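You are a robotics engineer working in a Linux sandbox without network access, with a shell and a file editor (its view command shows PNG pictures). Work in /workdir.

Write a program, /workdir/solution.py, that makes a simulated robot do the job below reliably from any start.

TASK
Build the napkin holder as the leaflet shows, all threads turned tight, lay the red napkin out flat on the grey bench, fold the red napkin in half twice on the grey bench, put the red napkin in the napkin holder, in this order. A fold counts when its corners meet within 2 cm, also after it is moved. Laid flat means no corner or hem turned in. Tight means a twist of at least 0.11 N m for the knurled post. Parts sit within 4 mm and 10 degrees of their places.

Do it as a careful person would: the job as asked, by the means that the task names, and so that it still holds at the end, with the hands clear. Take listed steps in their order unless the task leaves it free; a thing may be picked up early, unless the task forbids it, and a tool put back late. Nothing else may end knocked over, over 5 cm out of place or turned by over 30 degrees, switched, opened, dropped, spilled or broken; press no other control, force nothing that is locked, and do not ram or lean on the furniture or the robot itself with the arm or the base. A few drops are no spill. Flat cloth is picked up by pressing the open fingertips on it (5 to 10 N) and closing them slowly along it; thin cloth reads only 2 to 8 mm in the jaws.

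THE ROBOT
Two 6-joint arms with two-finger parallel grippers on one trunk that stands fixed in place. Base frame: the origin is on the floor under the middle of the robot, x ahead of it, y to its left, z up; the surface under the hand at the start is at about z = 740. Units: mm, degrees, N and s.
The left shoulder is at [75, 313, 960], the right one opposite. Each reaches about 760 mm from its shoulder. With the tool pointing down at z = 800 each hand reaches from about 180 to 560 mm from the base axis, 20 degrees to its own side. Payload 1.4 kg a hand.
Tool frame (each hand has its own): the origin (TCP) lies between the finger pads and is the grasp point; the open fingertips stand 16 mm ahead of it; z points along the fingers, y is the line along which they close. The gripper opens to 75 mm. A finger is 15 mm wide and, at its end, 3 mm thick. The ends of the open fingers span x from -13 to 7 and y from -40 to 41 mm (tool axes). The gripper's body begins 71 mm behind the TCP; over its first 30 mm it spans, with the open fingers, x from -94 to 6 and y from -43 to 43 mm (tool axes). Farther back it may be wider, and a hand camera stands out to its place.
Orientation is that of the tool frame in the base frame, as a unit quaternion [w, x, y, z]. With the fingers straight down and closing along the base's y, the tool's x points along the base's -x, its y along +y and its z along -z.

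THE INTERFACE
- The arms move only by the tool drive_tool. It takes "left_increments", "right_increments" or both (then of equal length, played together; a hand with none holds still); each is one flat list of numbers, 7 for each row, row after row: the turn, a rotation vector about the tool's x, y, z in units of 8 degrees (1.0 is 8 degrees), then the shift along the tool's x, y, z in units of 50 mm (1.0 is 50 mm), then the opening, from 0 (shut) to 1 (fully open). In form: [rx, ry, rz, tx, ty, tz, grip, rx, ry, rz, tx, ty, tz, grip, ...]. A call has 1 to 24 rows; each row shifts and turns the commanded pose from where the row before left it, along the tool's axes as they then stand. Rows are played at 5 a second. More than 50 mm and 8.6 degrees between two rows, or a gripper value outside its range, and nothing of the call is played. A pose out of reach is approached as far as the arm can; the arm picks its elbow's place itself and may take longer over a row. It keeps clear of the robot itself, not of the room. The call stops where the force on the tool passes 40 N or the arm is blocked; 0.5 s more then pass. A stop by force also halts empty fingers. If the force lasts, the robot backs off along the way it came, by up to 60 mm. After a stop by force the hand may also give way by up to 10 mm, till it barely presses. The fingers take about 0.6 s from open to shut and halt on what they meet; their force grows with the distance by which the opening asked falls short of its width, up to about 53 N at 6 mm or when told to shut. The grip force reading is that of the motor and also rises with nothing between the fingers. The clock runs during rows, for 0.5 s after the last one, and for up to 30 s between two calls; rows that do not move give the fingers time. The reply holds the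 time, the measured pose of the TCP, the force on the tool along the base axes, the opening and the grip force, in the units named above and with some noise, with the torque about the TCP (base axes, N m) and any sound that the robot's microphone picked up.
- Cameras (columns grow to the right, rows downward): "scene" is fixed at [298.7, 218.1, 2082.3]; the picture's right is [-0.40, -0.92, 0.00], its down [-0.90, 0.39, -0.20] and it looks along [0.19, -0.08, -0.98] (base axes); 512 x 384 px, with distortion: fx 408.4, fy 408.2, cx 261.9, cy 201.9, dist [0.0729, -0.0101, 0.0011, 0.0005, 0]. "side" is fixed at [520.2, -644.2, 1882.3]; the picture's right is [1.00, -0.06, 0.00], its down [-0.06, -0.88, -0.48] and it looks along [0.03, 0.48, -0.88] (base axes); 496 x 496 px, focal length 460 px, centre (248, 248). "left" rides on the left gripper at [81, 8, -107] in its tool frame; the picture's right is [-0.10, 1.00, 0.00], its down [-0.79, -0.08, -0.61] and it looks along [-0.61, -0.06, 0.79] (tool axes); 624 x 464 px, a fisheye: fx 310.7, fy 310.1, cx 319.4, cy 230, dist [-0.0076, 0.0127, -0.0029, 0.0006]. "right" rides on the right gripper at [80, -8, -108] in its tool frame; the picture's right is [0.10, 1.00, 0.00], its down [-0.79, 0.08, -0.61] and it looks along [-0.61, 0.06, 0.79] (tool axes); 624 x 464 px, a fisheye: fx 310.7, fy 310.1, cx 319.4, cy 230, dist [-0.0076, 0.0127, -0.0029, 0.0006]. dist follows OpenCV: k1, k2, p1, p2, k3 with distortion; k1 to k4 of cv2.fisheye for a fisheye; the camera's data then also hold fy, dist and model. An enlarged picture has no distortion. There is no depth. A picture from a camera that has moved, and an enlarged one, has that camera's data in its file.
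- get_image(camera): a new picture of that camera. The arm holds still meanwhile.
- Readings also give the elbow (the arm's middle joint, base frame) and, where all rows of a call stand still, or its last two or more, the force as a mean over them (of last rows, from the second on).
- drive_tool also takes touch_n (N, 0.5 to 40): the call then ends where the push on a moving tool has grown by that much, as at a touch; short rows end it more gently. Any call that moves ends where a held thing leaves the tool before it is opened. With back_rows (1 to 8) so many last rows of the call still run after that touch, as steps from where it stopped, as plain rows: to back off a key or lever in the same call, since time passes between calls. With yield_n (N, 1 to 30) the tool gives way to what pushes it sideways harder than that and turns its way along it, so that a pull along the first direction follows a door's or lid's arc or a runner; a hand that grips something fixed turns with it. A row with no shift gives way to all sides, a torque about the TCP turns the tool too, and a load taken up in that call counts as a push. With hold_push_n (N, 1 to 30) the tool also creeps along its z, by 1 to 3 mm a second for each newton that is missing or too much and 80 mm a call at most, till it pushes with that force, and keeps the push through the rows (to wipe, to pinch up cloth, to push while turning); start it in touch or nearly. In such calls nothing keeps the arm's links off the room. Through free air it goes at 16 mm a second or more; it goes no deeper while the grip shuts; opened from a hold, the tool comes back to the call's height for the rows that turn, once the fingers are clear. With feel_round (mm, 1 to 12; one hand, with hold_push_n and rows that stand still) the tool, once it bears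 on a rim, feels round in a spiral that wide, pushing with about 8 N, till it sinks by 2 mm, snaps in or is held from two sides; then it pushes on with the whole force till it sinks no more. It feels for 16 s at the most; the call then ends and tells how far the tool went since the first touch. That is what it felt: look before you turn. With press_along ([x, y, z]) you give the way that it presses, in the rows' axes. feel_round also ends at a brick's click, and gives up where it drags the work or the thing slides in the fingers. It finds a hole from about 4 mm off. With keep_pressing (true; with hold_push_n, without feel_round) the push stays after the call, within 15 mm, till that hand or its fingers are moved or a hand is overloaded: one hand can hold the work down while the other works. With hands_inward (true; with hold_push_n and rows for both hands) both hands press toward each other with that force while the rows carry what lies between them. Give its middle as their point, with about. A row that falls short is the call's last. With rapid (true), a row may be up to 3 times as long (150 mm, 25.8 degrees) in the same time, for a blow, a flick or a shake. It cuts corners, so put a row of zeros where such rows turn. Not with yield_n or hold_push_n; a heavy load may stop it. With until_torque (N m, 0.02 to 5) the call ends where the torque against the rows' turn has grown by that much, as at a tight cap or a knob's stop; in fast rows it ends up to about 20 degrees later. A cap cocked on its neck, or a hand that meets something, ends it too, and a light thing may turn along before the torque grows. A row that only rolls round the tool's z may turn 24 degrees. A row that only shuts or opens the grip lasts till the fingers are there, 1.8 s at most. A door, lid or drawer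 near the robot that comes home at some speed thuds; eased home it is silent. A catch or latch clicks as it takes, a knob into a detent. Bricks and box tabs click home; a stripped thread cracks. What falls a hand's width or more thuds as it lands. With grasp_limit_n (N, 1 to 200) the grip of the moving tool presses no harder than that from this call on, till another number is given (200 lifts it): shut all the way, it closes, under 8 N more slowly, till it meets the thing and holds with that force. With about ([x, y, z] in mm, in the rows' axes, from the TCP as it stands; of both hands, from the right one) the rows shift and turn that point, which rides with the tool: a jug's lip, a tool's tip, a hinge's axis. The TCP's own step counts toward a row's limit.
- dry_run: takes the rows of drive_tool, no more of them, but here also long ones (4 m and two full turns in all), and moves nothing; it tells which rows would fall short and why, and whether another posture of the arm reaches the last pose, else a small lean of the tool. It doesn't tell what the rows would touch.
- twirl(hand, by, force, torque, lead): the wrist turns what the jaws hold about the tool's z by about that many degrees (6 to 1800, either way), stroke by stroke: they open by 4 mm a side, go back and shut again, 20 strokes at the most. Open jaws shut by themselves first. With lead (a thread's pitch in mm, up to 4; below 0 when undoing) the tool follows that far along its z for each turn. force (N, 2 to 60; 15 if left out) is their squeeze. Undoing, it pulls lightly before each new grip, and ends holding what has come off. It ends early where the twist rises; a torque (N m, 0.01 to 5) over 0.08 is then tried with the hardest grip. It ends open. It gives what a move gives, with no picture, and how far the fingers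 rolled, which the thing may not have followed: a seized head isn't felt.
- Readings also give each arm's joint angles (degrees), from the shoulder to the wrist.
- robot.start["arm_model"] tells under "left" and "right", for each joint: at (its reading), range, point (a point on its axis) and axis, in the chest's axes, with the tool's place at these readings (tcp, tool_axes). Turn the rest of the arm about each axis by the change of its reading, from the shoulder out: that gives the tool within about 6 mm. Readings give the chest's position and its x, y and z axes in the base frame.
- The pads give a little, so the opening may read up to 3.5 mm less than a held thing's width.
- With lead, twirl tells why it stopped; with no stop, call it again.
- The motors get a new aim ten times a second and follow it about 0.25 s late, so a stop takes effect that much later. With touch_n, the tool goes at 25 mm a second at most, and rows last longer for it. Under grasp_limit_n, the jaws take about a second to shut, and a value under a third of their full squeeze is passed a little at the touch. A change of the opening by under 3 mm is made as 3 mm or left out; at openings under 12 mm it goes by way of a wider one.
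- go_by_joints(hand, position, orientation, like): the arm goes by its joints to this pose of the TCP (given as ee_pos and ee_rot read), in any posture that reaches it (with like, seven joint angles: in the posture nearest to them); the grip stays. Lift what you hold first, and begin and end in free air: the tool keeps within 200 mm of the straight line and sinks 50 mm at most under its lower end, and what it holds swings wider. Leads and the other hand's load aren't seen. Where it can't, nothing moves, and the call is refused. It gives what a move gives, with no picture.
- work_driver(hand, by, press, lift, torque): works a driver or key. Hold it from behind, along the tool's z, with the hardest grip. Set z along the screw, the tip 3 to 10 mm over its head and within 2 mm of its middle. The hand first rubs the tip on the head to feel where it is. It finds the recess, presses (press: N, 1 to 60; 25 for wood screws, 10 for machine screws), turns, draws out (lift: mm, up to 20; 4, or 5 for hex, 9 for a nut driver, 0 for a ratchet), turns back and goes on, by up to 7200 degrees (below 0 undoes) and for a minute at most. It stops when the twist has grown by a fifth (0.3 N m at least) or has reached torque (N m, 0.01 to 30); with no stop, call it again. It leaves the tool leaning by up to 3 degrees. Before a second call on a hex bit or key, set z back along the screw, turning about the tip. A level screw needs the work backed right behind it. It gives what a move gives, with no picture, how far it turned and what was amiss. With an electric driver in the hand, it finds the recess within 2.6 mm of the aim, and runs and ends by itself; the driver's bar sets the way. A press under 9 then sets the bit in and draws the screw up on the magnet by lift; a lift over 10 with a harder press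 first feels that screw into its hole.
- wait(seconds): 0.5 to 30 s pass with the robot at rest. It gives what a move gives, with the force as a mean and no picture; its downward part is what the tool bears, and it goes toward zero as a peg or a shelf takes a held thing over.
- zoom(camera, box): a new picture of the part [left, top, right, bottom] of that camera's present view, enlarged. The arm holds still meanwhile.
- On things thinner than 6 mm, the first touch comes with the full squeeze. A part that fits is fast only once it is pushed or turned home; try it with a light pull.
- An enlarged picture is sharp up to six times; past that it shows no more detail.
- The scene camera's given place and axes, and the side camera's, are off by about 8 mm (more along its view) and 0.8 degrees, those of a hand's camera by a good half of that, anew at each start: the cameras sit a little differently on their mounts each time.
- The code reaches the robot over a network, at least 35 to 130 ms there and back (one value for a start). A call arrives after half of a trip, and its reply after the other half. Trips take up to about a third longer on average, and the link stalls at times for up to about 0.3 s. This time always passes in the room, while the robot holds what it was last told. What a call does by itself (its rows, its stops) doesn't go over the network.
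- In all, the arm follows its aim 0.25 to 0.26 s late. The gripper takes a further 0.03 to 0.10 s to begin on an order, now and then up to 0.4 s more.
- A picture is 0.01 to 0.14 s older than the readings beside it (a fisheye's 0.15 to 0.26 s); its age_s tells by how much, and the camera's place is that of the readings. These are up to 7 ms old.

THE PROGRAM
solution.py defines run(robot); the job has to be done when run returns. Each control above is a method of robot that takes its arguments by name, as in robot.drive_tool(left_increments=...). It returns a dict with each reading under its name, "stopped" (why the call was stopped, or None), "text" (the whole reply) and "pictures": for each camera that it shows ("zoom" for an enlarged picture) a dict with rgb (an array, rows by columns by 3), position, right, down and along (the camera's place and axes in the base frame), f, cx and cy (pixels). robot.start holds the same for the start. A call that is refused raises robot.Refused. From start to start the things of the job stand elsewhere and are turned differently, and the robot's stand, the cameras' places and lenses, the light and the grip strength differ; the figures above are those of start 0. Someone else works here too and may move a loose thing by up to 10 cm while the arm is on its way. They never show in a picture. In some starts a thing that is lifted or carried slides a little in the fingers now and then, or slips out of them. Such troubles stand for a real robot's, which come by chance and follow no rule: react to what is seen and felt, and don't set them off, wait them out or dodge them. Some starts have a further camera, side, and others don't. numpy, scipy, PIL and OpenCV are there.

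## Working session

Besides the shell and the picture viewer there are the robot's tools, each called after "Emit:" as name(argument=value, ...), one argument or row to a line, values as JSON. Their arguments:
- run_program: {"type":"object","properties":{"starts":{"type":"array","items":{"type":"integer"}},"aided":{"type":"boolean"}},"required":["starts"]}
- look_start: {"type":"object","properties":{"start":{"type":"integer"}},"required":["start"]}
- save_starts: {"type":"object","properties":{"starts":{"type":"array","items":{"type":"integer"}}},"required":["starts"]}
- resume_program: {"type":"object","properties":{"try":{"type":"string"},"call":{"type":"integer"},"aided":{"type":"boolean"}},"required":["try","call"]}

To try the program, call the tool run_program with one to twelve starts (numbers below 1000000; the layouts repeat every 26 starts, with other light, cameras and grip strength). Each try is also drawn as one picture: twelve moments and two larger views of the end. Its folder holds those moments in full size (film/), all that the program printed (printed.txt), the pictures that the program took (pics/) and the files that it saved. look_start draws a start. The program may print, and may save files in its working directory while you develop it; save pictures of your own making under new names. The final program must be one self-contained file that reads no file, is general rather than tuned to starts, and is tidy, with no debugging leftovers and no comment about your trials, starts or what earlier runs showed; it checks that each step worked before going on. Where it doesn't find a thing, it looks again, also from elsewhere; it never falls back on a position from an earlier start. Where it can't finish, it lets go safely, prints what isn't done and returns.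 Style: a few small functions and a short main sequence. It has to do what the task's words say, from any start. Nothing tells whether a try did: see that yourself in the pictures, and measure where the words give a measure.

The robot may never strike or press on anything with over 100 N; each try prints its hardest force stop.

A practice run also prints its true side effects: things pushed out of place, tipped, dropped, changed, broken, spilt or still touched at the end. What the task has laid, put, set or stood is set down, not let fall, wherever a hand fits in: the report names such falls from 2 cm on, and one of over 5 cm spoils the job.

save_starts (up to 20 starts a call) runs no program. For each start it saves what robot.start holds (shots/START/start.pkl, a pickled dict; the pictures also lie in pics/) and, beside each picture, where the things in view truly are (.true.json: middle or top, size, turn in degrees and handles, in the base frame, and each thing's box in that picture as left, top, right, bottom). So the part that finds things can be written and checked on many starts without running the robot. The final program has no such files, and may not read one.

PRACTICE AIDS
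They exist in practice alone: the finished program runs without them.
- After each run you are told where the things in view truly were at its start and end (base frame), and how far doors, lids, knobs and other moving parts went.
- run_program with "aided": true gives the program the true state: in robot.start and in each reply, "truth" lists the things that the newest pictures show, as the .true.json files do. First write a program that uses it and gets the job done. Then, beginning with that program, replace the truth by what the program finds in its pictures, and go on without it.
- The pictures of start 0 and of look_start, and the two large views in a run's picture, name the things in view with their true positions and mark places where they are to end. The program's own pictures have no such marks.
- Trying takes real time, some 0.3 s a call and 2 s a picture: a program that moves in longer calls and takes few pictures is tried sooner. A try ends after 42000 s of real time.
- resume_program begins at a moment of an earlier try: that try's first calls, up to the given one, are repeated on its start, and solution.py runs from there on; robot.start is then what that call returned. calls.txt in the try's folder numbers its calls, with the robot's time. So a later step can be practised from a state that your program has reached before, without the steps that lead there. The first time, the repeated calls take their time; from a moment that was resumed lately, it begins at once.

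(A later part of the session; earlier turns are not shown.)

```bash
cd /workdir && grep -n "def " src/f_assemble.py src/e_parts.py src/c_plan.py src/b_robot.py src/d_survey.py | cut -c1-150 && sed -n '/^def roomy/,/^def build_holder/p' src/f_assemble.py | head -150
```

```text
src/f_assemble.py:12:def backed(tools, by):
src/f_assemble.py:16:def seat_margins(room, part, grips):
src/f_assemble.py:25:def seating_grips(room, part):
src/f_assemble.py:34:def gaps_beside(kind, grasp, width, numbers):
src/f_assemble.py:42:def plan_meeting(room, giver, part, grasp, width, numbers, merits):
src/f_assemble.py:74:def pick_margins(room, hand, part, without=()):
src/f_assemble.py:90:def choose_pick(room, hand, part, wanted):
src/f_assemble.py:110:def run_in(hand, tool, opening):
src/f_assemble.py:118:def close_on(room, hand, part, number, opening):
src/f_assemble.py:130:def lift_out(room, hand, part, in_stands):
src/f_assemble.py:136:    def path(way):
src/f_assemble.py:140:    def merit(way):
src/f_assemble.py:151:def swung(rail, view):
src/f_assemble.py:160:    def changed(swing, slide):
src/f_assemble.py:163:    def merit(change):
src/f_assemble.py:172:def check_grasp(room, hand):
src/f_assemble.py:191:def grounded(room, part, view):
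src/f_assemble.py:198:def look_closely(room, part, view):
src/f_assemble.py:208:def take(room, hand, part, number, opening):
src/f_assemble.py:219:def pick_up(room, part):
src/f_assemble.py:240:def first_to_take(room, part):
src/f_assemble.py:242:    def margin(*without):
src/f_assemble.py:251:def release(room, hand, spare=10.0):
src/f_assemble.py:257:def put_down(room, hand):
src/f_assemble.py:280:def pass_on(room, part):
src/f_assemble.py:310:def sight_holder(room, view, hiding=(), reaches=NEAR_SEARCH):
src/f_assemble.py:323:def watch(room, part, seat):
src/f_assemble.py:338:def sight_seat(room, part):
src/f_assemble.py:370:def held_well(hand):
src/f_assemble.py:376:def over_seat(room, part):
src/f_assemble.py:396:def hover(room, part, seat, height):
src/f_assemble.py:405:def probes(kind):
src/f_assemble.py:413:def push_in(room, part, seat, depth):
src/f_assemble.py:437:def stands_in(room, part):
src/f_assemble.py:446:def strokes(hand, seat):
src/f_assemble.py:454:def screw_on(room, part, seat):
src/f_assemble.py:490:def click_in(room, part, seat):
src/f_assemble.py:509:def slot_in(room, part, seat):
src/f_assemble.py:524:def workable(room, holder, spare):
src/f_assemble.py:540:def lane(room, holder):
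src/f_assemble.py:545:def roomy(room, holder):
src/f_assemble.py:550:def dragged(holder, socket, by):
src/f_assemble.py:557:def stands_free(room, holder):
src/f_assemble.py:565:def socket_grips(room, socket):
src/f_assemble.py:575:def plan_drag(room, rating):
src/f_assemble.py:592:def drag_holder(room, rating=roomy):
src/f_assemble.py:613:def fit_step(room, part):
src/f_assemble.py:635:def find_again(room, part):
src/f_assemble.py:646:def persist(room, what, step, recover, most=10):
src/f_assemble.py:668:def build_holder(room):
src/e_parts.py:5:def grips_along(place, width, spins=(0,), leans=(0,), depth=4.0):
src/e_parts.py:14:    def __init__(self, name, solids, hulls, grips, last_grips, turns, rests, mouth):
src/e_parts.py:27:def post_kind():
src/e_parts.py:39:def rail_wire():
src/e_parts.py:48:def rail_kind():
src/e_parts.py:58:def plate_kind():
src/e_parts.py:74:    def __init__(self, kind, seat, stand=None):
src/e_parts.py:78:    def blocks(self):
src/e_parts.py:82:    def middle(self):
src/e_parts.py:86:def list_parts(room):
src/e_parts.py:97:def shaded(plan, view, balls):
src/e_parts.py:107:def bench_plan(room, view, z, cell):
src/e_parts.py:117:def disc(radius):
src/e_parts.py:121:def heap_blocks(plan, mask, height):
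src/e_parts.py:132:def find_clutter(room):
src/e_parts.py:146:def template(kind, lying, ray, cell):
src/e_parts.py:158:def likeness(room, plan, look):
src/e_parts.py:169:def spots(room, part, view):
src/e_parts.py:190:def bedded(room, kind, where):
src/e_parts.py:205:def screens(room, view, camera, but):
src/e_parts.py:214:def outskirts(part, margin):
src/e_parts.py:218:def enlarge(room, view, part, margin):
src/e_parts.py:222:def match(room, part, near, mm, degrees, axes=np.eye(4)):
src/e_parts.py:243:def measure(room, part, view, mm, degrees, axes=np.eye(4), least=0.62):
src/e_parts.py:252:def sight_board(room, view):
src/e_parts.py:261:def right_way_up(view, plate):
src/e_parts.py:267:def spot(room, part, view, whole):
src/e_parts.py:282:def search(room, part):
src/e_parts.py:305:def place_holder(room, seen):
src/e_parts.py:312:def place_board(room, board):
src/e_parts.py:319:def relocate_boards(room):
src/e_parts.py:327:def relocate(room):
src/c_plan.py:15:    def __init__(self, robot):
src/c_plan.py:21:    def whims(self, shape):
src/c_plan.py:25:    def fixtures(self):
src/c_plan.py:31:    def obstacles(self, without=()):
src/c_plan.py:46:    def clearance(self, hand, tools, width=None, without=(), other=None, load=True):
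src/c_plan.py:66:def place_balls(poses, balls):
src/c_plan.py:72:def trunk_gap(hand, tools, balls):
src/c_plan.py:78:def ball_gap(a, b):
src/c_plan.py:83:def arm_balls(hand, tool, width=None):
src/c_plan.py:89:def arms_apart(tools):
src/c_plan.py:96:def gap_to_partner(hand, tool):
src/c_plan.py:101:def route(room, hand, goal, margin):
src/c_plan.py:132:def travel(room, hand, goal, opening=None):
src/c_plan.py:147:def give_way(room, hand):
src/c_plan.py:149:    def merit(tools):
src/c_plan.py:156:def rest_pose(hand):
src/c_plan.py:160:def park_pose(room, hand):
src/c_plan.py:170:def park(room, *hands):
src/c_plan.py:177:def attitudes(tilts=(0, 15, 30, 45), step=15):
src/c_plan.py:186:def lookouts(room, hand, point, distances, lowest=850.0, gaze=(-0.3, 0, 1)):
src/c_plan.py:195:def gaze_of(hand, tools, point):
src/c_plan.py:199:def look_at(room, hand, point, distance, along=-Z, lowest=850.0):
src/b_robot.py:10:def increments(commands, openings):
src/b_robot.py:19:    def __init__(self, rig, name, side):
src/b_robot.py:28:    def update(self, reply):
src/b_robot.py:34:    def true(self, read):
src/b_robot.py:38:    def motors(self, tool):
src/b_robot.py:43:    def joints(self, tools):
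src/b_robot.py:49:    def slack(self, tools):
src/b_robot.py:53:    def pose(self):
src/b_robot.py:57:    def aim(self):
src/b_robot.py:60:    def line(self, goal, step=45.0, start=None):
src/b_robot.py:67:    def arc(self, goal, start=None):
src/b_robot.py:79:    def commands(self, tools):
src/b_robot.py:84:    def command_after(self, commands, reply):
src/b_robot.py:95:    def catch_up(self, leeway=(28, 6)):
src/b_robot.py:100:    def follow(self, poses, opening=None, **options):
src/b_robot.py:104:    def go(self, goal, step=45.0, opening=None, **options):
src/b_robot.py:107:    def nudge(self, by, step=45.0, **options):
src/b_robot.py:110:    def jaws(self, opening, **options):
src/b_robot.py:115:    def settle(self, goal, within=1.0, tries=5):
src/b_robot.py:118:    def corrected(self, goal, gain=0.8, most=18.0):
src/b_robot.py:124:    def pushing(self, tool, force, point=(0, 0, 0)):
src/b_robot.py:131:    def picture(self):
src/b_robot.py:134:    def mounted(self, view):
src/b_robot.py:143:    def __init__(self, robot):
src/b_robot.py:150:    def other(self, hand):
src/b_robot.py:153:    def update(self, reply):
src/b_robot.py:162:    def drive(self, paths, **options):
src/b_robot.py:180:    def settle(self, goals, within=1.0, tries=5):
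src/b_robot.py:189:    def picture(self, camera):
src/b_robot.py:192:    def overview(self):
src/b_robot.py:197:    def zoom(self, view, points, least=80):
src/d_survey.py:11:    def __init__(self, view, z, low, high, cell):
src/d_survey.py:19:    def cells(self, points):
src/d_survey.py:22:    def place(self, cells):
src/d_survey.py:26:def best_rectangle(plan, score, half, band, yaws):
src/d_survey.py:41:def within(points, centre, half):
src/d_survey.py:45:def find_bench(view):
src/d_survey.py:54:def bench_colours(plan, bench):
src/d_survey.py:60:def own_hand(view, camera):
src/d_survey.py:65:def oriented(view, guess, turns, mark, look, before):
src/d_survey.py:78:def sight_boards(room):
src/d_survey.py:98:def find_boards(room):
src/d_survey.py:111:def calibrate_mount(hand, views):
src/d_survey.py:122:    def __init__(self, room):
src/d_survey.py:128:    def add(self, view, name, reaches=WIDE_SEARCH):
src/d_survey.py:143:    def add_scene(self):
src/d_survey.py:148:    def unpack(self, x):
src/d_survey.py:154:    def errors(self, x):
src/d_survey.py:163:    def solve(self):
src/d_survey.py:171:def varied_lookouts(room, hand, point, distances, count):
src/d_survey.py:184:def survey(room):
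def roomy(room, holder):
    """From 0 to 3, how well a pose of the holder suits the building, and leaves room for the napkin."""
    return workable(room, holder, 22) * (1 + np.digitize(lane(room, holder), (LANE - 20, LANE + 20)))


def dragged(holder, socket, by):
    """Where the holder ends when one of its sockets is dragged a little way."""
    point, lever = carry(holder, socket), holder[:3, :3] @ socket
    swing = np.degrees(np.cross(lever, by)[2] / (lever[:2] @ lever[:2] + 170 ** 2))
    return pose(point + by) @ turn(Z, swing) @ pose(-point) @ holder


def stands_free(room, holder):
    """Whether the holder at this pose is on the bench, and has come too near to nothing."""
    rims = [carry(place, box(*[np.linspace(-HOLDER_HALF, HOLDER_HALF, 7)] * 2, (8,))) for place in (holder, room.holder)]
    things = [(block, -10) for block in room.heap] + [(block, 5) for block in [*room.clutter, Block(room.board, (*BOARD_HALF, 99))]]
    return within(rims[0], room.bench, BENCH_SIZE / 2 + 25).all() and all(
        block.distance(rims[0]).min() > min(least, block.distance(rims[1]).min()) for block, least in things)


def socket_grips(room, socket):
    """The free grips on a socket, in the holder's frame and the best first. A rail has to stand between the fingers."""
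    hand, tools = room.rig.right, room.holder @ pose(socket) @ attitudes((0, 15, 30)) @ shift(z=-16)
    tools = tools[np.minimum(hand.slack(tools), hand.slack(backed(tools, LOOK_BACK))) > 4]
    grips = inv(room.holder) @ (tools[room.clearance(hand, tools, 32, other=False) > 1] if len(tools) else tools)
    if any(part.fast and part.kind is RAIL for part in room.parts):
        grips = grips[np.abs(grips[:, 0, 1]) > 0.99]
    return grips[np.argsort(10 * grips[:, 2, 2] - grips[:, :3, 0] @ unit(socket))]


def plan_drag(room, rating):
    """The shortest of the drags that bring the holder to a best rated pose: a socket grip, and the holder's poses on the way."""
    hand, best = room.rig.right, (0, None, None)
    drags = [(socket, grips, turn(Z, way)[:3, 0], [room.holder]) for socket in box((-SOCKET_X, SOCKET_X), (-SOCKET_Y, SOCKET_Y), (HOLDER_TOP + 4,))
             for grips in [socket_grips(room, socket)] if len(grips) for way in range(0, 360, 20)]
    for socket, grips, way, path in sorted(drags, key=lambda drag: drag[2][0]) * 22:
        holder = dragged(path[-1], socket, 15 * way)
        if best[0] < 3 and stands_free(room, holder):
            path.append(holder)
            tools = np.array(path)[:, None] @ grips
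            good = np.minimum(hand.slack(tools[::-3]).min(0), hand.slack(backed(tools[-1], 75))) > 4
            if good.any():
                best = max(best, (rating(room, holder), grips[good.argmax()], np.array(path)), key=lambda drag: drag[0])
    require(best[0], "the holder cannot be brought within reach")
    return best[1:]


def drag_holder(room, rating=roomy):
    """Pull the holder along by one of its sockets; returns whether the hand got a hold of that."""
    hand = room.rig.right
    grip, path = plan_drag(room, rating)
    print("   drag", at(grip), at(path[0]), heading(path[0, :3, 0]), at(path[-1]), heading(path[-1, :3, 0]))
    travel(room, hand, backed(room.holder @ grip, LOOK_BACK), 50)
    run_in(hand, sight_holder(room, hand.picture())[0].value @ grip, 32)
    held = 11 < hand.jaws(0) < 20
    if held:
        for goal in [*path[1:], path[-1]] @ inv(path[0]) @ hand.pose:
            hand.go(hand.corrected(goal, 0.9, 70), 12)
        place_holder(room, hand.pose @ inv(grip))
        hand.go(hand.pose)
    release(room, hand, 16)
    hand.go(backed(hand.aim, 30), opening=50)
    print("   dragged", held, at(room.holder), heading(room.holder[:3, 0]))
    sight_holder(room, hand.picture(), reaches=WIDE_SEARCH)
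    print("   sighted", at(room.holder), heading(room.holder[:3, 0]))
    return held


def fit_step(room, part):
    """Take the next step with a part, from whichever hand has it."""
    left, right = room.rig.hands
    if not workable(room, room.holder, -4 if right.part or left.part else 4):
        if right.part:
            put_down(room, right)
        drag_holder(room)
    elif not left.part and not right.part:
        pick_up(room, first_to_take(room, part))
    elif part not in (left.part, right.part):
        put_down(room, left if left.part else right)
    elif left.part:
        pass_on(room, part)
    elif not held_well(right):
        put_down(room, right)
    else:
        room.rig.heard = ""
        part.fast = {POST: screw_on, RAIL: click_in, PLATE: slot_in}[part.kind](room, part, over_seat(room, part))
        place_holder(room, room.holder)
    return part.fast


def find_again(room, part):
    """Look anew at the bench and at the part; a held one that gives trouble is laid down, to be taken afresh."""
    relocate(room)
    for hand in room.rig.hands:
        if hand.part and check_grasp(room, hand) and room.mishaps % 3:
            return
        if hand.part:
            return put_down(room, hand)
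    search(room, part)


def persist(room, what, step, recover, most=10):
    """Take steps till one has a result, and return that; after a mishap, recover first."""
    room.mishaps, amiss = 0, False
    for _ in range(3 * most):
        try:
            if amiss:
                recover()
            amiss = False
            result = step()
            if result:
                return result
        except Mishap as mishap:
            print(f"Trying again: {mishap}.")
            room.mishaps, amiss = room.mishaps + 1, True
        if room.mishaps > most:
            break
        checkpoint(room, what)
    if amiss:
        recover()
    raise Failed(f"I could not {what}")


def build_holder(room):
```

```bash
cd /workdir && cat dev/stowmap.py dev/f2chk.py dev/stowpath.py | cut -c1-220
```

```text
from fake import *
def ckn(run,name): return int(re.search(rf'checkpoint {name}: call (\d+)',open(f'/workdir/runs/{run}/log.txt').read())[1])
run,name='167_start57','n10'
room=setup(run,ckn(run,name)); c=cl(run,name); f=object.__new__(Folds); f.inward,f.opened=X[:2],Y[:2]; P=crease_pinches(c,f); print([p.place for p in P], [(b.centre.round(),round(b.reach)) for b in room.clutter]); room.c
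P=[p._replace(place=p.place+(0,30)) for p in P]
OVER=Pull([(236, 228, 18), (236, 186, 18)], [], [(215,173,20),(170,168,22),(135,150,24),(108,122,26),(92,88,28),(86,55,28),(75,30,26),(50,16,22),(20,11,17),(0,8,14)], 18, (0.05, 0.15, 0.6))
base=int(sys.argv[1])
for yaw in eval(sys.argv[2]):
  for y in (-220,-180,-140,-100):
    out=[]
    for x in (370,400,430,460):
        H=flat_pose(x,y,base+yaw); place_holder(room,H)
        s=Scoop(room,[[p] for p in P],-P[0].closing,H@turn(Z,-base)@shift(-72,0,HOLDER_TOP+2),OVER).plan()
        if not s.grips: out.append('      -       '); continue
        L=s.paths(0)[room.rig.left]; z=L[6,:3,2]
        out.append('%3.0f/%2.0f/%2.0f,%2.0f '%(s.cost,min(part_gap(room,p,(0,18)) for p in s.paths(0).values()),s.tools(room.rig.left,*s.grips[room.rig.left],s.span)[1].max(),s.tools(room.rig.right,*s.grips[room.rig.righ
    print('%4d %4d'%(base+yaw,y),*out)
from fake import *
def ckn(run,name): return int(re.search(rf'checkpoint {name}: call (\d+)',open(f'/workdir/runs/{run}/log.txt').read())[1])
def load(it):
    s,name=it.split('/'); run='167_start'+s
    room=setup(run,ckn(run,name)); c=cl(run,name); v=kept(run,name); f=object.__new__(Folds); room.mishaps=0
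    if hasattr(v,'ways'):
        f.inward,f.opened=v.ways; ws=[f.opened,square_to(f.opened),-f.opened,-square_to(f.opened)]
        f.brim=lambda c,w,a=0.: c.margin(w,a)-v.own[np.argmax(np.array(ws)@w)]
    return room,c,f
if __name__=='__main__':
  for it in sys.argv[1:]:
    room,c,f=load(it); brim,closed=middle_pinches(c,f.opened,(8,10))
    P=brim._replace(opening=48, tilt=-0.6, brim=True, leans=(20, 27)), closed._replace(opening=48, tilt=-0.6)
    print(it,brim.place.round(),closed.place.round(),round(heading(f.opened)))
    span=norm(P[0].place-P[1].place)
    for wanted in ((400,140),(400,110),(390,10),(450,10)):
        m=free_place(room,(NAPKIN/2,span+55),heading(room.bench[:,0]),wanted)
        d=Drape(room,[[p] for p in P],m[:2,0],m@shift(PINCH_OPENING/2-NAPKIN/4),FOLD_PULL,span).plan()
        print('   ',wanted,at(m)[:2],round(d.cost,1),[len(d.ways(h,h.side*np.sign(d.stops[:,1,1].sum()))) for h in room.rig.hands])
from fake import *
def ckn(run,name): return int(re.search(rf'checkpoint {name}: call (\d+)',open(f'/workdir/runs/{run}/log.txt').read())[1])
for it in sys.argv[1:]:
    s,n=it.split('/'); run='167_start'+s; n=int(n); a,b=ckn(run,'n%02d'%n),ckn(run,'n%02d'%(n+1)); room=ck(run,b)
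    f=open(f'/workdir/runs/{run}/calls.pkl','rb'); cs=[]
    for i in range(b):
        c=pickle.load(f)
        if i>=a and 'left_ee_pos' in c[2]: c[2].pop('pictures',0); cs.append(c)
    k=[i for i,c in enumerate(cs) if c[1].get('rapid')][-1]
    out=''
    for j in (k-1,k,k+1):
        P=[h.true(readpose(cs[j][2],h.name)) for h in room.rig.hands]; T=[carry(p,FINGERTIPS) for p in P]; w=unit(T[0]-T[1]); fw=unit(np.cross(w,Z))
        out+=' | z %3.0f %3.0f span %3.0f fw %3.0f %3.0f sd %3.0f %3.0f'%(T[0][2],T[1][2],norm(T[0]-T[1]),*[np.degrees(np.arctan2(p[:3,2]@fw,-p[2,2])) for p in P],*[np.degrees(np.arcsin(p[:3,2]@w)) for p in P])
    print(it,'%.2f %.2f'%(cs[k][2]['time']-cs[k-1][2]['time'],cs[k+1][2]['time']-cs[k][2]['time']),out,[c[2]['stopped'][:30] for c in cs[k-1:k+3] if c[2]['stopped']],['short' for c in cs[k-1:k+3] if 'reach' in c[2]['text
```

```bash
cd /workdir && for r in 167 166 165 164; do for f in runs/${r}_start*/story.txt; do [ -f $f ] && echo "$(echo $f | cut -d/ -f2): $(grep -oE '(F|R|STOW) [0-9]+:(<[0-9]+>|\([0-9,]+\)) e[0-9]+' $f | sed -E 's/ [0-9]+:/ /' | tr '\n' ';')"; done; done 2>/dev/null | cut -c1-250; cat st.sh
```

```text
167_start52: F <20> e19;STOW <37> e38;
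167_start53: F <37> e64;F <15> e25;F <30> e30;R <19> e21;R <17> e15;STOW <27> e28;
167_start56: 
167_start57: F <10> e11;STOW <41> e17;
167_start58: F <12> e16;STOW <10> e18;
167_start59: F <16> e13;STOW <17> e14;
167_start61: F <18> e11;STOW <23> e34;F <21> e17;STOW <34> e36;F <22> e44;
167_start65: 
167_start66: 
167_start68: 
167_start71: F <16> e11;STOW <22> e19;
167_start77: F <14> e16;STOW <15> e11;
166_start141: 
165_start141: 
164_start141: 
#!/bin/sh
cd /workdir/runs; date +%H:%M; for d in $1_start*; do echo "${d#*start}: $(cat $d/story.txt 2>/dev/null)"; done
```

```bash
cd /workdir && ./py - <<'EOF'
from sub import sub
# pulls
sub('h_handling.py', '''STOW_PULL = Pull([(174, 228, 18), (176, 196, 18), (203, 190, 18)], [(130, 165, 18), (70, 100, 17), (34, 46, 16)], [(12, 17, 15), (0, 8, 14)], 18, (0.05, 0.15, 0.6))
''', '''RELAY_PULL = Pull([(174, 228, 18), (176, 196, 18), (203, 190, 18)], [(130, 165, 18), (70, 100, 17), (34, 46, 16)], [(12, 17, 15), (0, 8, 14)], 18, (0.05, 0.15, 0.6))
STOW_PULL = Pull([(242, 240, 18), (242, 186, 18)], [], [(215, 173, 20), (170, 168, 22), (135, 150, 24), (108, 122, 26), (92, 88, 28), (86, 55, 28), (75, 30, 26),
                                                        (50, 16, 22), (20, 11, 17), (0, 8, 14)], 18, RELAY_PULL.rise)  # over the far rail, which keeps the cloth taut
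''')
sub('h_handling.py', '''        self.through(7, swing, 15)
        for hand in self.grips:
            hand.catch_up()
        rig.drive({hand: [(tool, 0) for tool in path] for hand, path in self.paths(swing, landing).items()}, rapid=True)
''', '''        self.through(7, swing, 15)
        if self.pull.swing:
            for hand in self.grips:
                hand.catch_up()
            rig.drive({hand: [(tool, 0) for tool in path] for hand, path in self.paths(swing, landing).items()}, rapid=True)
''')
sub('h_handling.py', '''    roll, berth = 28.0, 1.0
    bite = ((-8, 30), (-2, 26), (4, 20), (8, 14), (10, 0), (10, 0), (10, 0))  # the lower fingertip's way from the fold, and the opening
''', '''    berth = 1.0
    bite = ((-8, 30), (-2, 26), (4, 20), (8, 14), (10, 0), (10, 0), (10, 0))  # the lower fingertip's way from the fold, and the opening

    def __init__(self, room, pinches, end, pull, roll):
        super().__init__(room, [[pinch] for pinch in pinches], -pinches[0].closing, end, pull)
        self.roll = roll
''')
sub('h_handling.py', '''    def __init__(self, room, tip):
        inward = unit(tip.ways.sum(0))
        super().__init__(room, [[Pinch(tip.place + 34 * inward, inward, opening=self.parting)]], inward)
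        self.stops = np.array([self.start, self.start @ shift(-14)])
''', '''    def __init__(self, room, cloth, tip):
        inward = unit(tip.ways.sum(0))
        self.scale = np.clip(0.4 + norm(cloth.outline - tip.place).min() / 19, 1, 2)
        self.parting = 32 * self.scale
        super().__init__(room, [[Pinch(tip.place + 34 * self.scale * inward, inward, opening=self.parting)]], inward)
        self.stops = np.array([self.start, self.start @ shift(-14 * self.scale)])
''')
sub('h_handling.py', '''    parting = 32
    # The jaws' way out toward the corner, their rise, press and opening, and the tilt that lifts the outer finger.''', '''    # For a small curl: the jaws' way out toward the corner, their rise, press and opening, and the tilt that lifts the outer finger.''')
sub('h_handling.py', '''        self.room.rig.drive({hand: [(hand.pushing(moved(tilted(rest, -outward[:2], tilt), way * outward + rise * Z), -force * Z, FINGERTIPS), width)
                                    for way, rise, force, width, tilt in [(0, 10, 0, 0, 4), *self.strokes]]})''', '''        self.room.rig.drive({hand: [(hand.pushing(moved(tilted(rest, -outward[:2], tilt), self.scale * (way * outward + rise * Z)), -force * Z, FINGERTIPS),
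                                     self.scale * width) for way, rise, force, width, tilt in [(0, 10, 0, 0, 4), *self.strokes]]})''')
sub('g_cloth.py', '''        return [self.tip(i, angles[i]) for i in np.flatnonzero((angles == ndimage.minimum_filter1d(angles, arm, mode="wrap")) & (angles < 155))]

    def tip(self, index, angle):
        skip = 8 if angle < CURLED else 24
''', '''        kinks = np.flatnonzero((angles == ndimage.minimum_filter1d(angles, arm, mode="wrap")) & (angles < 155))
        halves = (np.roll(kinks, -1) - kinks) % len(angles) // 2
        dog_ears = [self.tip((i + half) % len(angles), 150, half + 10) for i, half in zip(kinks, halves) if half < 35 and angles[i] > CURLED]
        return [self.tip(i, angles[i], 8 if angles[i] < CURLED else 24) for i in kinks] + [tip for tip in dog_ears if tip.true > 0.4]

    def tip(self, index, angle, skip):
        """Judged by the outline to both sides of a point, from `skip` away on."""
''')
sub('i_napkin.py', 'LAB = dict(aside=80)\n', '')
sub('i_napkin.py', '(LAB["aside"], -LAB["aside"])', '(115, -115)')
sub('i_napkin.py', '''def plan_ironing(room, tip):
    iron = min((Iron(room, tip).plan(hand)''', '''def plan_ironing(room, cloth, tip):
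    iron = min((Iron(room, cloth, tip).plan(hand)''')
sub('i_napkin.py', 'plan_ironing(room, curls[-irons])', 'plan_ironing(room, cloth, curls[-irons])')
sub('tests/hooks.py', '''; cur['rounds'] = cur.get('rounds', start_no()) + 1; LAB['aside'] = (80, 115)[cur['rounds'] % 2]''', '')
sub('tests/hooks.py', '''/{LAB["aside"]}''', '')
sub('tests/hooks.py', 'CAP = 8700', 'CAP = 4500')
EOF
python3 build.py tests/hooks.py tests/full0.py; cat > dev/tipchk.py <<'EOF'
from fake import *
for it in sys.argv[2:]:
    s,name=it.split('/'); run=sys.argv[1]+'_start'+s; c=cl(run,name)
    print(it,'%.2f'%c.share,is_flat(c,6),' '.join('(%d,%d a%d t%.2f m%d)'%(*t.place,t.angle,t.true,norm(c.outline-t.place).min()) for t in c.tips))
EOF
cd dev; ../py tipchk.py 167 52/n35 52/n40 52/n45 52/n50 52/n56 52/n60 52/n66 52/n70 52/n80 52/n87 68/n62 68/n63 68/n64 2>&1 | cut -c1-260
```

```text
52/n35 1.00 False (305,-112 a96 t0.96 m3) (678,-105 a98 t0.95 m1) (667,251 a134 t0.00 m9) (650,272 a137 t0.00 m10) (300,270 a106 t0.76 m5)
52/n40 0.98 False (305,-112 a97 t0.96 m3) (670,-100 a99 t0.95 m1) (668,247 a131 t0.00 m4) (642,274 a137 t0.00 m7) (301,270 a102 t0.85 m3)
52/n45 0.83 False (335,-89 a95 t0.87 m1) (646,-99 a97 t0.00 m2) (636,290 a97 t0.00 m6) (367,281 a141 t0.00 m3) (334,255 a134 t0.00 m4)
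52/n50 0.99 False (307,-120 a97 t0.93 m4) (681,-111 a90 t0.84 m0) (680,246 a133 t0.01 m10) (666,266 a133 t0.01 m10) (309,261 a103 t0.78 m4) (682,266 a150 t0.53 m22)
52/n56 0.99 False (301,-116 a96 t0.94 m3) (673,-120 a91 t0.86 m1) (688,234 a133 t0.01 m9) (670,258 a136 t0.01 m10) (317,263 a100 t0.87 m3)
52/n60 0.98 False (297,-112 a97 t0.93 m3) (658,-120 a90 t0.85 m1) (669,241 a141 t0.00 m12) (660,260 a126 t0.02 m12) (302,269 a104 t0.82 m4) (670,252 a150 t0.84 m15)
52/n66 0.99 False (301,-111 a99 t0.95 m3) (672,-107 a92 t0.87 m1) (675,251 a137 t0.00 m10) (662,272 a127 t0.02 m10) (302,267 a100 t0.87 m3) (678,269 a150 t0.74 m20)
52/n70 0.99 False (310,-108 a98 t0.94 m3) (681,-112 a90 t0.87 m0) (694,246 a137 t0.00 m11) (681,267 a127 t0.02 m10) (320,271 a100 t0.87 m4) (695,264 a150 t0.73 m19)
52/n80 0.99 False (306,-105 a97 t0.95 m3) (676,-110 a92 t0.90 m1) (689,248 a139 t0.00 m11) (675,271 a127 t0.02 m10) (315,272 a101 t0.85 m3) (690,267 a150 t0.72 m19)
52/n87 1.00 False (307,-114 a96 t0.95 m3) (678,-106 a100 t0.87 m3) (676,252 a135 t0.00 m9) (660,276 a126 t0.01 m9) (301,268 a103 t0.78 m4) (678,273 a150 t0.67 m22)
68/n62 1.01 False (332,-189 a98 t0.85 m3) (703,-178 a124 t0.31 m12) (709,-166 a148 t0.00 m14) (692,199 a97 t0.90 m2) (317,193 a106 t0.85 m6) (703,-175 a150 t0.71 m12)
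68/n63 1.01 False (336,-191 a98 t0.85 m3) (710,-174 a128 t0.43 m12) (715,-166 a148 t0.05 m15) (693,201 a98 t0.88 m2) (320,190 a105 t0.88 m5) (711,-173 a150 t0.76 m13)
68/n64 0.91 False (326,-196 a100 t0.84 m3) (636,-214 a129 t0.43 m11) (643,-209 a151 t0.10 m14) (669,157 a98 t0.81 m2) (314,185 a108 t0.37 m7) (637,-213 a150 t0.72 m11)
```

```bash
cd /workdir/dev; cat > tipchk2.py <<'EOF'
from f2chk import *
import lib
for it in sys.argv[1:]:
    room,c,f=load(it)
    import inspect
    curls=[t for t in c.tips if t.true>0.4 and t.angle>CURLED]
    for t in curls:
        i=plan_ironing(room,c,t); print(it,t.place.round(), i and (round(i.cost),round(i.scale,2)))
    if not curls:
        src=inspect.getsource(Cloth.tip).replace('        true, inside','        skip>24 and angle==150 and print(skip,flaws.round(2))\n        true, inside')
        import textwrap; ns={}; exec(textwrap.dedent(src),vars(lib),ns); old=Cloth.tip; Cloth.tip=ns['tip']; del c.tips; print(it); c.tips; Cloth.tip=old
EOF
../py tipchk2.py 52/n35 52/n40 52/n45 52/n50 52/n56 52/n60 52/n66 52/n70 52/n80 52/n87 68/n62 68/n63 68/n64 2>&1 | cut -c1-260; ../py pick.py 167 3 420 52/n35 52/n45 52/n56
```

```text
52/n35
32 [ 0.15  0.43  0.58  0.48 -1.02  0.89]
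52/n40
34 [ 0.38  0.16  0.62  0.51 -1.01  1.33]
52/n45
37 [ 0.    0.18  0.47  0.42  0.79 -0.97]
52/n50 [682. 266.] (9, np.float64(1.61))
52/n56
33 [ 0.37  0.29  0.59  0.5  -0.87  0.88]
52/n60 [671. 253.] (8, np.float64(1.23))
52/n66 [679. 270.] (9, np.float64(1.48))
52/n70 [695. 265.] (10, np.float64(1.42))
52/n80 [691. 267.] (9, np.float64(1.44))
52/n87 [678. 274.] (6, np.float64(1.59))
68/n62 [ 704. -176.] None
68/n63 [ 710. -175.] None
68/n63 [ 711. -173.] None
68/n64 [ 637. -215.] None
68/n64 [ 637. -214.] None
```

View /workdir/a.png

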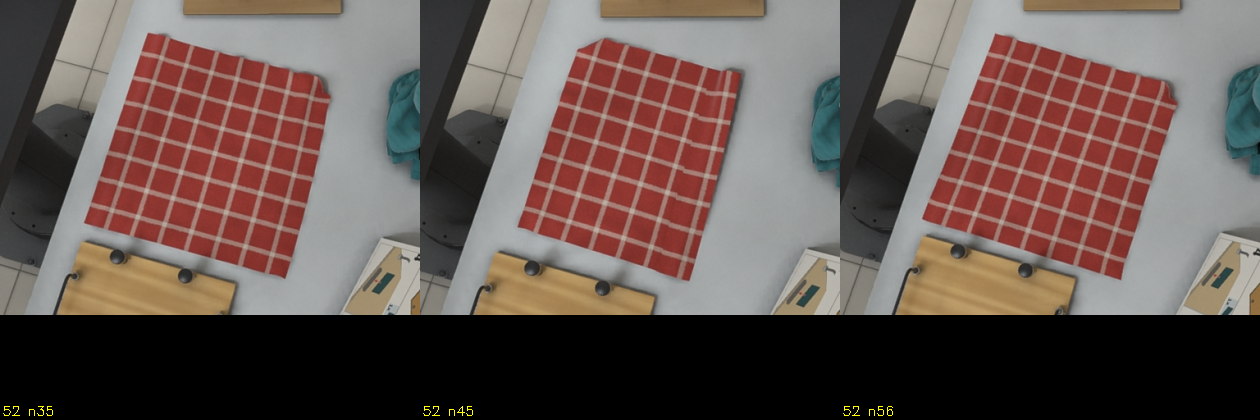

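```bash
cd /workdir && ./py - <<'EOF'
from sub import sub
sub('g_cloth.py', 'steps = np.arange(12, 12 + STRIPES)\n', 'steps = np.arange(STRIPES) + max(12, 2 * skip - 36)\n')
s = open('src/i_napkin.py').read()
a, b = s.index('def plan_relay('), s.index('def move_holder(')
s = s[:a] + '''def plan_scoop(room, pinches, ends, pull):
    """The first of the given ends that the hands reach, with the fingers as flat as the holder's parts let them be."""
    scoops = (Scoop(room, pinches, end, pull, roll).plan() for roll in (28, 21, 15)[room.mishaps % 3 // 2:] for end in ends)
    return next((scoop for scoop in scoops if scoop.grips), None)


def plan_relay(room, pinches):
    """Lift the folded napkin by its second fold, and pull it out afresh on the bench."""
    size, places = (NAPKIN / 2, norm(pinches[0].place - pinches[1].place) + 55), ((410, 120), (400, 60), (450, 10), (420, -100))
    return plan_scoop(room, pinches, [free_place(room, size, heading(room.bench[:, 0]), place) @ shift(12 - NAPKIN / 4) for place in places], RELAY_PULL)


def plan_stow(room, pinches):
    """Lift the folded napkin by its second fold, and pull it out in the holder."""
    ahead = max((room.holder @ turn(Z, yaw) for yaw in (0, 90, 180, 270)), key=lambda frame: frame[0, 0])
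    return plan_scoop(room, pinches, [ahead @ turn(Z, by) @ shift(-back, 0, HOLDER_TOP + 2) for by in (0, 8, -8) for back in (68, 60)], STOW_PULL)


def central(room, holder):
    """Up to 3, how well both hands can lay the napkin in the holder at this pose."""
    return 3 - max(0, norm(np.r_[at(holder)[:2] - (418, -165), 2 * ((heading(holder[:3, 0]) + 45) % 90 - 45)]) - 20) / 200


''' + s[b:]
open('src/i_napkin.py', 'w').write(s)
EOF
python3 build.py tests/hooks.py tests/full0.py; cd dev; ../py tipchk.py 167 52/n35 52/n40 52/n45 52/n56 | cut -c1-260; cat > stowchk.py <<'EOF'
from f2chk import *
import time
for it in sys.argv[1:]:
    room,c,f=load(it); P=crease_pinches(c,f); t=time.time()
    out=[it,'holder',at(room.holder)[:2].round(),round(heading(room.holder[:3,0])),'inside',in_holder(room,c.centre),'crease',carry(inv(room.holder),np.r_[(P[0].place+P[1].place)/2,0])[:2].round()]
    for p in (plan_stow,plan_relay):
        s=p(room,P); out+=[p.__name__, s and (s.roll,round(s.cost),at(s.end).round()),'%.0fs'%(time.time()-t)]; t=time.time()
    print(*out)
EOF
../py stowchk.py 52/n25 53/n52 61/n13 77/n19 2>&1 | cut -c1-250; grep -o "[0-9]*:<[0-9]*> e[0-9]* \(drag \)*STOW" /workdir/runs/167_start*/story.txt
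```

```text
52/n35 1.00 False (305,-112 a96 t0.96 m3) (678,-105 a98 t0.95 m1) (667,251 a134 t0.00 m9) (650,272 a137 t0.00 m10) (300,270 a106 t0.76 m5) (665,276 a150 t0.59 m24)
52/n40 0.98 False (305,-112 a97 t0.96 m3) (670,-100 a99 t0.95 m1) (668,247 a131 t0.00 m4) (642,274 a137 t0.00 m7) (301,270 a102 t0.85 m3) (669,280 a150 t0.54 m30)
52/n45 0.83 False (335,-89 a95 t0.87 m1) (646,-99 a97 t0.00 m2) (636,290 a97 t0.00 m6) (367,281 a141 t0.00 m3) (334,255 a134 t0.00 m4) (335,284 a150 t0.75 m25)
52/n56 0.99 False (301,-116 a96 t0.94 m3) (673,-120 a91 t0.86 m1) (688,234 a133 t0.01 m9) (670,258 a136 t0.01 m10) (317,263 a100 t0.87 m3) (690,260 a150 t0.69 m27)
52/n25 holder [ 459. -284.] 1 inside True crease [-78.  -5.] plan_stow (15, 41, array([ 392., -295.,  754.])) 7s plan_relay None 3s
53/n52 holder [ 428. -292.] 97 inside True crease [-8. 72.] plan_stow None 7s plan_relay None 3s
61/n13 holder [ 447. -279.] -8 inside True crease [-79.   2.] plan_stow None 8s plan_relay None 3s
77/n19 holder [ 443. -205.] 81 inside True crease [-0. 79.] plan_stow (28, 41, array([ 376., -194.,  754.])) 1s plan_relay (28, 33, array([388., 140., 742.])) 1s
/workdir/runs/167_start52/story.txt:24:<20> e19 STOW
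/workdir/runs/167_start53/story.txt:29:<13> e19 drag STOW
/workdir/runs/167_start53/story.txt:30:<12> e19 STOW
/workdir/runs/167_start53/story.txt:31:<13> e19 STOW
/workdir/runs/167_start53/story.txt:32:<13> e19 STOW
/workdir/runs/167_start53/story.txt:51:<17> e15 STOW
/workdir/runs/167_start57/story.txt:10:<10> e11 drag STOW
/workdir/runs/167_start58/story.txt:12:<12> e16 drag STOW
/workdir/runs/167_start59/story.txt:12:<16> e13 STOW
/workdir/runs/167_start61/story.txt:12:<18> e11 drag STOW
/workdir/runs/167_start61/story.txt:34:<21> e17 STOW
/workdir/runs/167_start71/story.txt:34:<16> e11 STOW
/workdir/runs/167_start77/story.txt:18:<14> e16 drag STOW
```

```bash
cd /workdir/dev; cat > stowchk2.py <<'EOF'
from f2chk import *
import time
room,c,f=load('77/n19'); P0=crease_pinches(c,f); H0=room.holder@turn(Z,-90)
loc=[carry(inv(H0),np.r_[p.place,0])[:2] for p in P0]; print(loc)
for base in (0,90,180,270):
  for x,y,yaw in ((418,-165,0),(435,-190,-8),(400,-190,8)):
    H=flat_pose(x,y,base+yaw); place_holder(room,H); A=H@turn(Z,-base)
    out=[base,x,y,yaw]
    for cx in (-80,-70):
        P=[p._replace(place=carry(A,np.r_[cx,l[1],0])[:2],closing=-A[:2,0]) for p,l in zip(P0,loc)]
        for p in (plan_stow,plan_relay):
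            s=p(room,P); out+=[s and (s.roll,round(s.cost),int(at(s.end)[1]))]
    print(*out)
EOF
../py stowchk2.py 2>&1 | cut -c1-250
```

```text
[array([-77.11,  81.27]), array([-79.91, -81.59])]
0 418 -165 0 None None (15, 23, -165) (15, 21, 120)
0 435 -190 -8 None None (15, 25, -180) (15, 22, 120)
0 400 -190 8 None None (15, 23, -199) (15, 19, 120)
90 418 -165 0 (28, 37, -164) (28, 31, 150) (28, 37, -164) (28, 34, 150)
90 435 -190 -8 (28, 39, -180) (28, 32, 150) (28, 40, -180) (28, 34, 150)
90 400 -190 8 None None (15, 25, -199) (15, 20, 120)
180 418 -165 0 None None (15, 23, -164) (15, 21, 120)
180 435 -190 -8 None None (15, 25, -180) (15, 22, 120)
180 400 -190 8 None None (15, 23, -199) (15, 18, 120)
270 418 -165 0 (28, 15, -164) (28, 9, 120) (28, 15, -164) (28, 10, 120)
270 435 -190 -8 (28, 16, -180) (28, 9, 120) (28, 16, -180) (28, 10, 120)
270 400 -190 8 (28, 14, -199) (28, 13, 120) (28, 14, -199) (28, 13, 120)
```

```bash
cd /workdir && grep -n "SOCKET_Y" src/a_*.py | head -3; ./py - <<'EOF'
from sub import sub
sub('h_handling.py', '''Pull([(242, 240, 18), (242, 186, 18)], [], [(215, 173, 20), (170, 168, 22), (135, 150, 24), (108, 122, 26), (92, 88, 28), (86, 55, 28), (75, 30, 26),''',
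'''Pull([(234, 240, 18), (234, 186, 18)], [], [(207, 173, 20), (163, 168, 22), (129, 150, 24), (103, 122, 26), (88, 88, 28), (82, 55, 28), (72, 30, 26),''')
sub('i_napkin.py', 'for back in (68, 60)]', 'for back in (63, 72)]')
sub('i_napkin.py', 'for roll in (28, 21, 15)[room.mishaps % 3 // 2:]', 'for roll in (28, 20, 15, 11)[room.mishaps % 3 // 2:]')
s = open('src/i_napkin.py').read()
a, b = s.index('def stow(room, folds):'), s.index('def serve_napkin(')
s = s[:a] + '''def next_scoop(room, cloth, folds, gap, moves):
    """The scoop that is due after the moves so far, and its letter: s into the holder, r on to the bench."""
    pinches, inside = crease_pinches(cloth, folds), in_holder(room, cloth.centre)
    expect(gap < MEETING + (50 if inside else max(0, 12 - 4 * moves.count("r"))), "the corners of the second fold do not meet")
    if (not moves.endswith("sss") if inside else gap < MEETING) and (scoop := plan_stow(room, pinches)):
        return scoop, "s"
    scoop = plan_relay(room, pinches)
    expect(scoop, "the hands cannot take the folded napkin")
    return scoop, "r"


def stow(room, folds):
    """Draw the holder near, and put the napkin in it. While its corners only nearly meet, it is lifted and pulled out afresh."""
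    moves, drags = "", 0

    def step():
        nonlocal moves, drags
        cloth = find_napkin(room)
        gap = folds.gap(cloth)
        if gap < MEETING - 3 * (len(moves) < 3 and room.rig.reply["time"] < PATIENCE) and in_holder(room, cloth.outline).all():
            return True
        if gap < MEETING and not in_holder(room, cloth.centre) and central(room, room.holder) < (2.9, 2.8, 2.7, 0)[drags]:
            drags += 1
            return move_holder(room, cloth, central)
        scoop, letter = next_scoop(room, cloth, folds, gap, moves)
        scoop.play(cloth)
        folds.follow(scoop)
        moves, room.mishaps = moves + letter, 0
    persist(room, "put the napkin in the holder", step, lambda: let_go_and_look(room), 5)


''' + s[b:]
open('src/i_napkin.py', 'w').write(s)
sub('f_assemble.py', '''require(best[0], "the holder cannot be brought within reach")''', '''require(best[0] > rating(room, room.holder) + 0.05, "the holder cannot be brought to a better place")''')
EOF
sed -n '/^def workable/,/^def roomy/p' src/f_assemble.py; grep -n "class Mishap" -B6 -A16 src/a_geometry.py
```

```text
src/a_zshapes.py:20:SOCKET_X, SOCKET_Y, SOCKET_TOP = 131.0, 81.0, 25.0
src/a_zshapes.py:27:             for x in (-SOCKET_X, SOCKET_X) for y in (-SOCKET_Y, SOCKET_Y)])
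src/a_zshapes.py:30:RIMS = [Solid(rod((x, y, SOCKET_TOP - 0.3), (x, y, SOCKET_TOP), 6.8), "metal") for x in (-SOCKET_X, SOCKET_X) for y in (-SOCKET_Y, SOCKET_Y)]
def workable(room, holder, spare):
    """Whether the right hand reaches all the empty seats of the holder at this pose, with some mm to spare."""
    hand = room.rig.right
    holder = moved(holder, spare * unit((at(holder) - shoulder(hand.side)) * [1, 1, 0]))
    for part in room.parts:
        if part.kind is POST and not part.fast:
            if len(strokes(hand, holder @ part.seat)) < 8:
                return False
        elif not part.fast:
            tools = ((holder @ part.seat @ part.kind.turns)[:, None] @ part.kind.grips[:part.kind.last]).reshape(-1, 4, 4)
            good = (np.minimum(hand.slack(tools), hand.slack(moved(tools, 45 * Z))) > 3) & (tools[:, 2, 2] < -0.7)
            if not np.any(good & (trunk_gap(hand, tools, hand_balls(16)) > 5)):
                return False
    return True


def lane(room, holder):
    """The width of bench that is left for the napkin between the holder and the board."""
    return carry(inv(room.bench) @ room.board, BOARD[0].points)[:, 1].min() - carry(inv(room.bench) @ holder, HOLDER[0].points)[:, 1].max()


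def roomy(room, holder):
20-
21-
22-class Failed(Exception):
23-    """A step did not work."""
24-
25-
26:class Mishap(Failed):
27-    """A step went amiss, and may be tried again."""
28-
29-
30-def require(good, otherwise):
31-    if not good:
32-        raise Mishap(otherwise)
33-
34-
35-def expect(good, otherwise):
36-    if not good:
37-        raise Failed(otherwise)
38-
39-
40-def unit(v):
41-    v = np.asarray(v, float)
42-    return v / np.maximum(np.linalg.norm(v, axis=-1, keepdims=True), 1e-9)
```

```bash
cd /workdir && ./py - <<'EOF'
from sub import sub
sub('f_assemble.py', '''require(best[0] > rating(room, room.holder) + 0.05, "the holder cannot be brought to a better place")''', '''require(best[0] > least, "the holder cannot be brought to a better place")''')
sub('f_assemble.py', 'def plan_drag(room, rating):', 'def plan_drag(room, rating, least):')
sub('f_assemble.py', 'def drag_holder(room, rating=roomy):', 'def drag_holder(room, rating=roomy, least=0.0):')
sub('f_assemble.py', 'plan_drag(room, rating)\n', 'plan_drag(room, rating, least)\n')
sub('i_napkin.py', 'drag_holder(room, rating)\n', 'drag_holder(room, rating, rating(room, room.holder) + 0.05)\n')
sub('i_napkin.py', '((400, 110), (390, 10), (450, 10)), 0)', '((410, 140), (410, 90), (450, 110), (420, 10), (450, 10)), 0)')
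s = open('src/i_napkin.py').read()
s = s.replace('    folds.check_first(cloth)\n', '')
a, b = s.index('def bare_brim('), s.index('def next_scoop(')
s = s[:a] + '''def next_folding(room, cloth, folds, moves):
    """The move that is due after the moves so far, and its letter: w for a tweak, till the lower hem sticks out far enough to be pinched alone;
    t for a turn, till both hands reach the middle of the long edges; and f for the second fold."""
    folds.check_first(cloth)
    if "t" not in moves and folds.brim(cloth, folds.opened) < 5 - len(moves):
        return plan_tweak(room, cloth, folds), "w"
    if "t" in moves and (fold := plan_second_fold(room, cloth, folds)).grips:
        return fold, "f"
    return plan_turn(room, cloth, folds), "t"


def fold_again(room, folds):
    moves = ""

    def step():
        nonlocal moves
        cloth = find_napkin(room)
        move, letter = next_folding(room, cloth, folds, moves)
        expect(moves.count(letter) < 3, "the lower hem cannot be pinched")
        move.play(cloth)
        folds.follow(move)
        moves += letter
        return letter == "f"
    persist(room, "fold the napkin again", step, lambda: let_go_and_look(room), 6)


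''' + s[b:]
a, b = s.index('def make(room'), s.index('def next_spreading(')
s = s[:a] + s[b:]
s = s.replace('''def next_folding(room''', '''def fold_once(room):
    def step():
        cloth = find_napkin(room)
        fold = plan_first_fold(room, cloth)
        fold.play(cloth)
        return fold
    return persist(room, "fold the napkin", step, lambda: let_go_and_look(room), 4)


def next_folding(room''')
s = s.replace('make(room, "fold the napkin", plan_first_fold)', 'fold_once(room)')
open('src/i_napkin.py', 'w').write(s)
EOF
python3 build.py tests/hooks.py tests/full0.py; cat runs/167_start68/story.txt | cut -c1-500; cd dev; cat > turnchk.py <<'EOF'
from f2chk import *
import time
for it in sys.argv[1:]:
    room,c,f=load(it); t=time.time(); print(it,'bench',at(room.bench).round(),round(heading(room.bench[:3,0])),'holder',at(room.holder).round(),'board',at(room.board).round())
    s=plan_turn(room,c,f); print('%.0fs'%(time.time()-t))
EOF
../py turnchk.py 68/n10 2>&1 | cut -c1-200
```

```text
drag BUILT15 1:32 r 2:31 r 3:51 r 4:66 H 5:98 FLAT30/115 6:98 F 7:(1,2) b0,1,0 w 9:(5,6) b6,6,5 T 11:(6,7) b5,4,6 F [the hands cannot reach the n] 12:(6,7) b5,3,6 F [the hands cannot reach the n] 13:(6,7) b5,4,6 F [the hands cannot reach the n] 14:(6,7) b5,3,6 F [the hands cannot reach the n] 15:(6,7) b5,3,6 F [the hands cannot reach the n] 16:(6,7) r 17:43 r 18:67 r 19:71 H 20:97 FLAT54/80 21:97 F 22:(4,4) b0,0,1 w 24:(10,20) b3,6,15 T 26:(10,19) b5,4,14 F [the hands cannot reach the n] 27:(10,
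Traceback (most recent call last):
  File "/workdir/dev/turnchk.py", line 4, in <module>
    room,c,f=load(it); t=time.time(); print(it,'bench',at(room.bench).round(),round(heading(room.bench[:3,0])),'holder',at(room.holder).round(),'board',at(room.board).round())
             ~~~~^^^^
  File "/workdir/dev/f2chk.py", line 5, in load
    room=setup(run,ckn(run,name)); c=cl(run,name); v=kept(run,name); f=object.__new__(Folds); room.mishaps=0
                   ~~~^^^^^^^^^^
  File "/workdir/dev/f2chk.py", line 2, in ckn
    def ckn(run,name): return int(re.search(rf'checkpoint {name}: call (\d+)',open(f'/workdir/runs/{run}/log.txt').read())[1])
                                  ~~~~~~~~~~~~~~~~~~~~~~~~~~~~~~~~~~~~~~~~~~~~~~~~~~~~~~~~~~~~~~~~~~~~~~~~~~~~~~~~~~~~~~~~^^^
TypeError: 'NoneType' object is not subscriptable
```

```bash
cd /workdir/dev; ../py turnchk.py 68/n09 68/n24 2>&1 | cut -c1-200; cat > turnchk2.py <<'EOF'
from f2chk import *
for it in sys.argv[1:]:
    room,c,f=load(it); d=plan_second_fold(room,c,f); print(it,c.side(f.opened)[1].round(),round(heading(f.opened)),d.cost,[p[0].place.round() for p in d.pinches.values()], at(d.end).round())
EOF
../py turnchk2.py 68/n11 68/n26 57/n09 58/n11 59/n11 2>&1 | cut -c1-200
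```

```text
68/n09 bench [ 700. -130.  740.] 0 holder [ 486. -467.  740.] board [488. 310. 740.]
Traceback (most recent call last):
  File "/workdir/dev/turnchk.py", line 5, in <module>
    s=plan_turn(room,c,f); print('%.0fs'%(time.time()-t))
  File "/workdir/dev/lib.py", line 2874, in plan_turn
    opened, middle, _ = cloth.side(folds.opened)
                                   ^^^^^^^^^^^^
AttributeError: 'Folds' object has no attribute 'opened'
68/n11 [504.  26.] 70 inf [array([536., 105.]), array([471., -48.])] [377.  10. 742.]
68/n26 [502.  28.] 70 inf [array([539.,  99.]), array([467., -46.])] [377.  10. 742.]
57/n09 [464.  31.] 69 15.542292049670282 [array([500., 113.]), array([433., -44.])] [337. 140. 742.]
58/n11 [404.  -4.] -67 9.043885601577912 [array([441., -83.]), array([371.,  70.])] [327. -20. 742.]
59/n11 [405.  49.] 73 20.807110017226705 [array([436., 130.]), array([377., -28.])] [327.  86. 742.]
```

```bash
cd /workdir/dev; sed -i 's/t=time.time(); print(it/t=time.time(); f.opened=getattr(f,"opened",X[:2]); print(it/' turnchk.py; ../py turnchk.py 68/n09 68/n11 2>&1 | cut -c1-200; ../py pick.py 167 2 520 68/n09 68/n11
```

```text
68/n09 bench [ 700. -130.  740.] 0 holder [ 486. -467.  740.] board [488. 310. 740.]
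   turn -100 [490.   0. 742.] inf 10.293885601577912 0
   turn -100 [490.  30. 742.] 43.946793602314614 10.293885601577912 0
   turn -112 [490.   0. 742.] 36.18844839359103 17.170530381853972 0
   turn -112 [490.  30. 742.] 33.01353939542778 13.57808857279118 0
   turn 100 [490.   0. 742.] inf 11.918449418488567 0
   turn 100 [490.  30. 742.] inf 11.501782751821928 0
22s
68/n11 bench [ 700. -130.  740.] 0 holder [ 486. -467.  740.] board [488. 310. 740.]
   turn -100 [490.   0. 742.] 25.19509453233459 10.293885601577912 0
   turn -100 [490.  30. 742.] 25.19509453233459 10.293885601577912 0
   turn -112 [490.  30. 742.] 25.19509453233459 13.57808857279118 0
   turn 100 [490.   0. 742.] inf 11.918449418488567 0
   turn 100 [490.  30. 742.] inf 11.501782751821928 2.8586158759265174
8s
```

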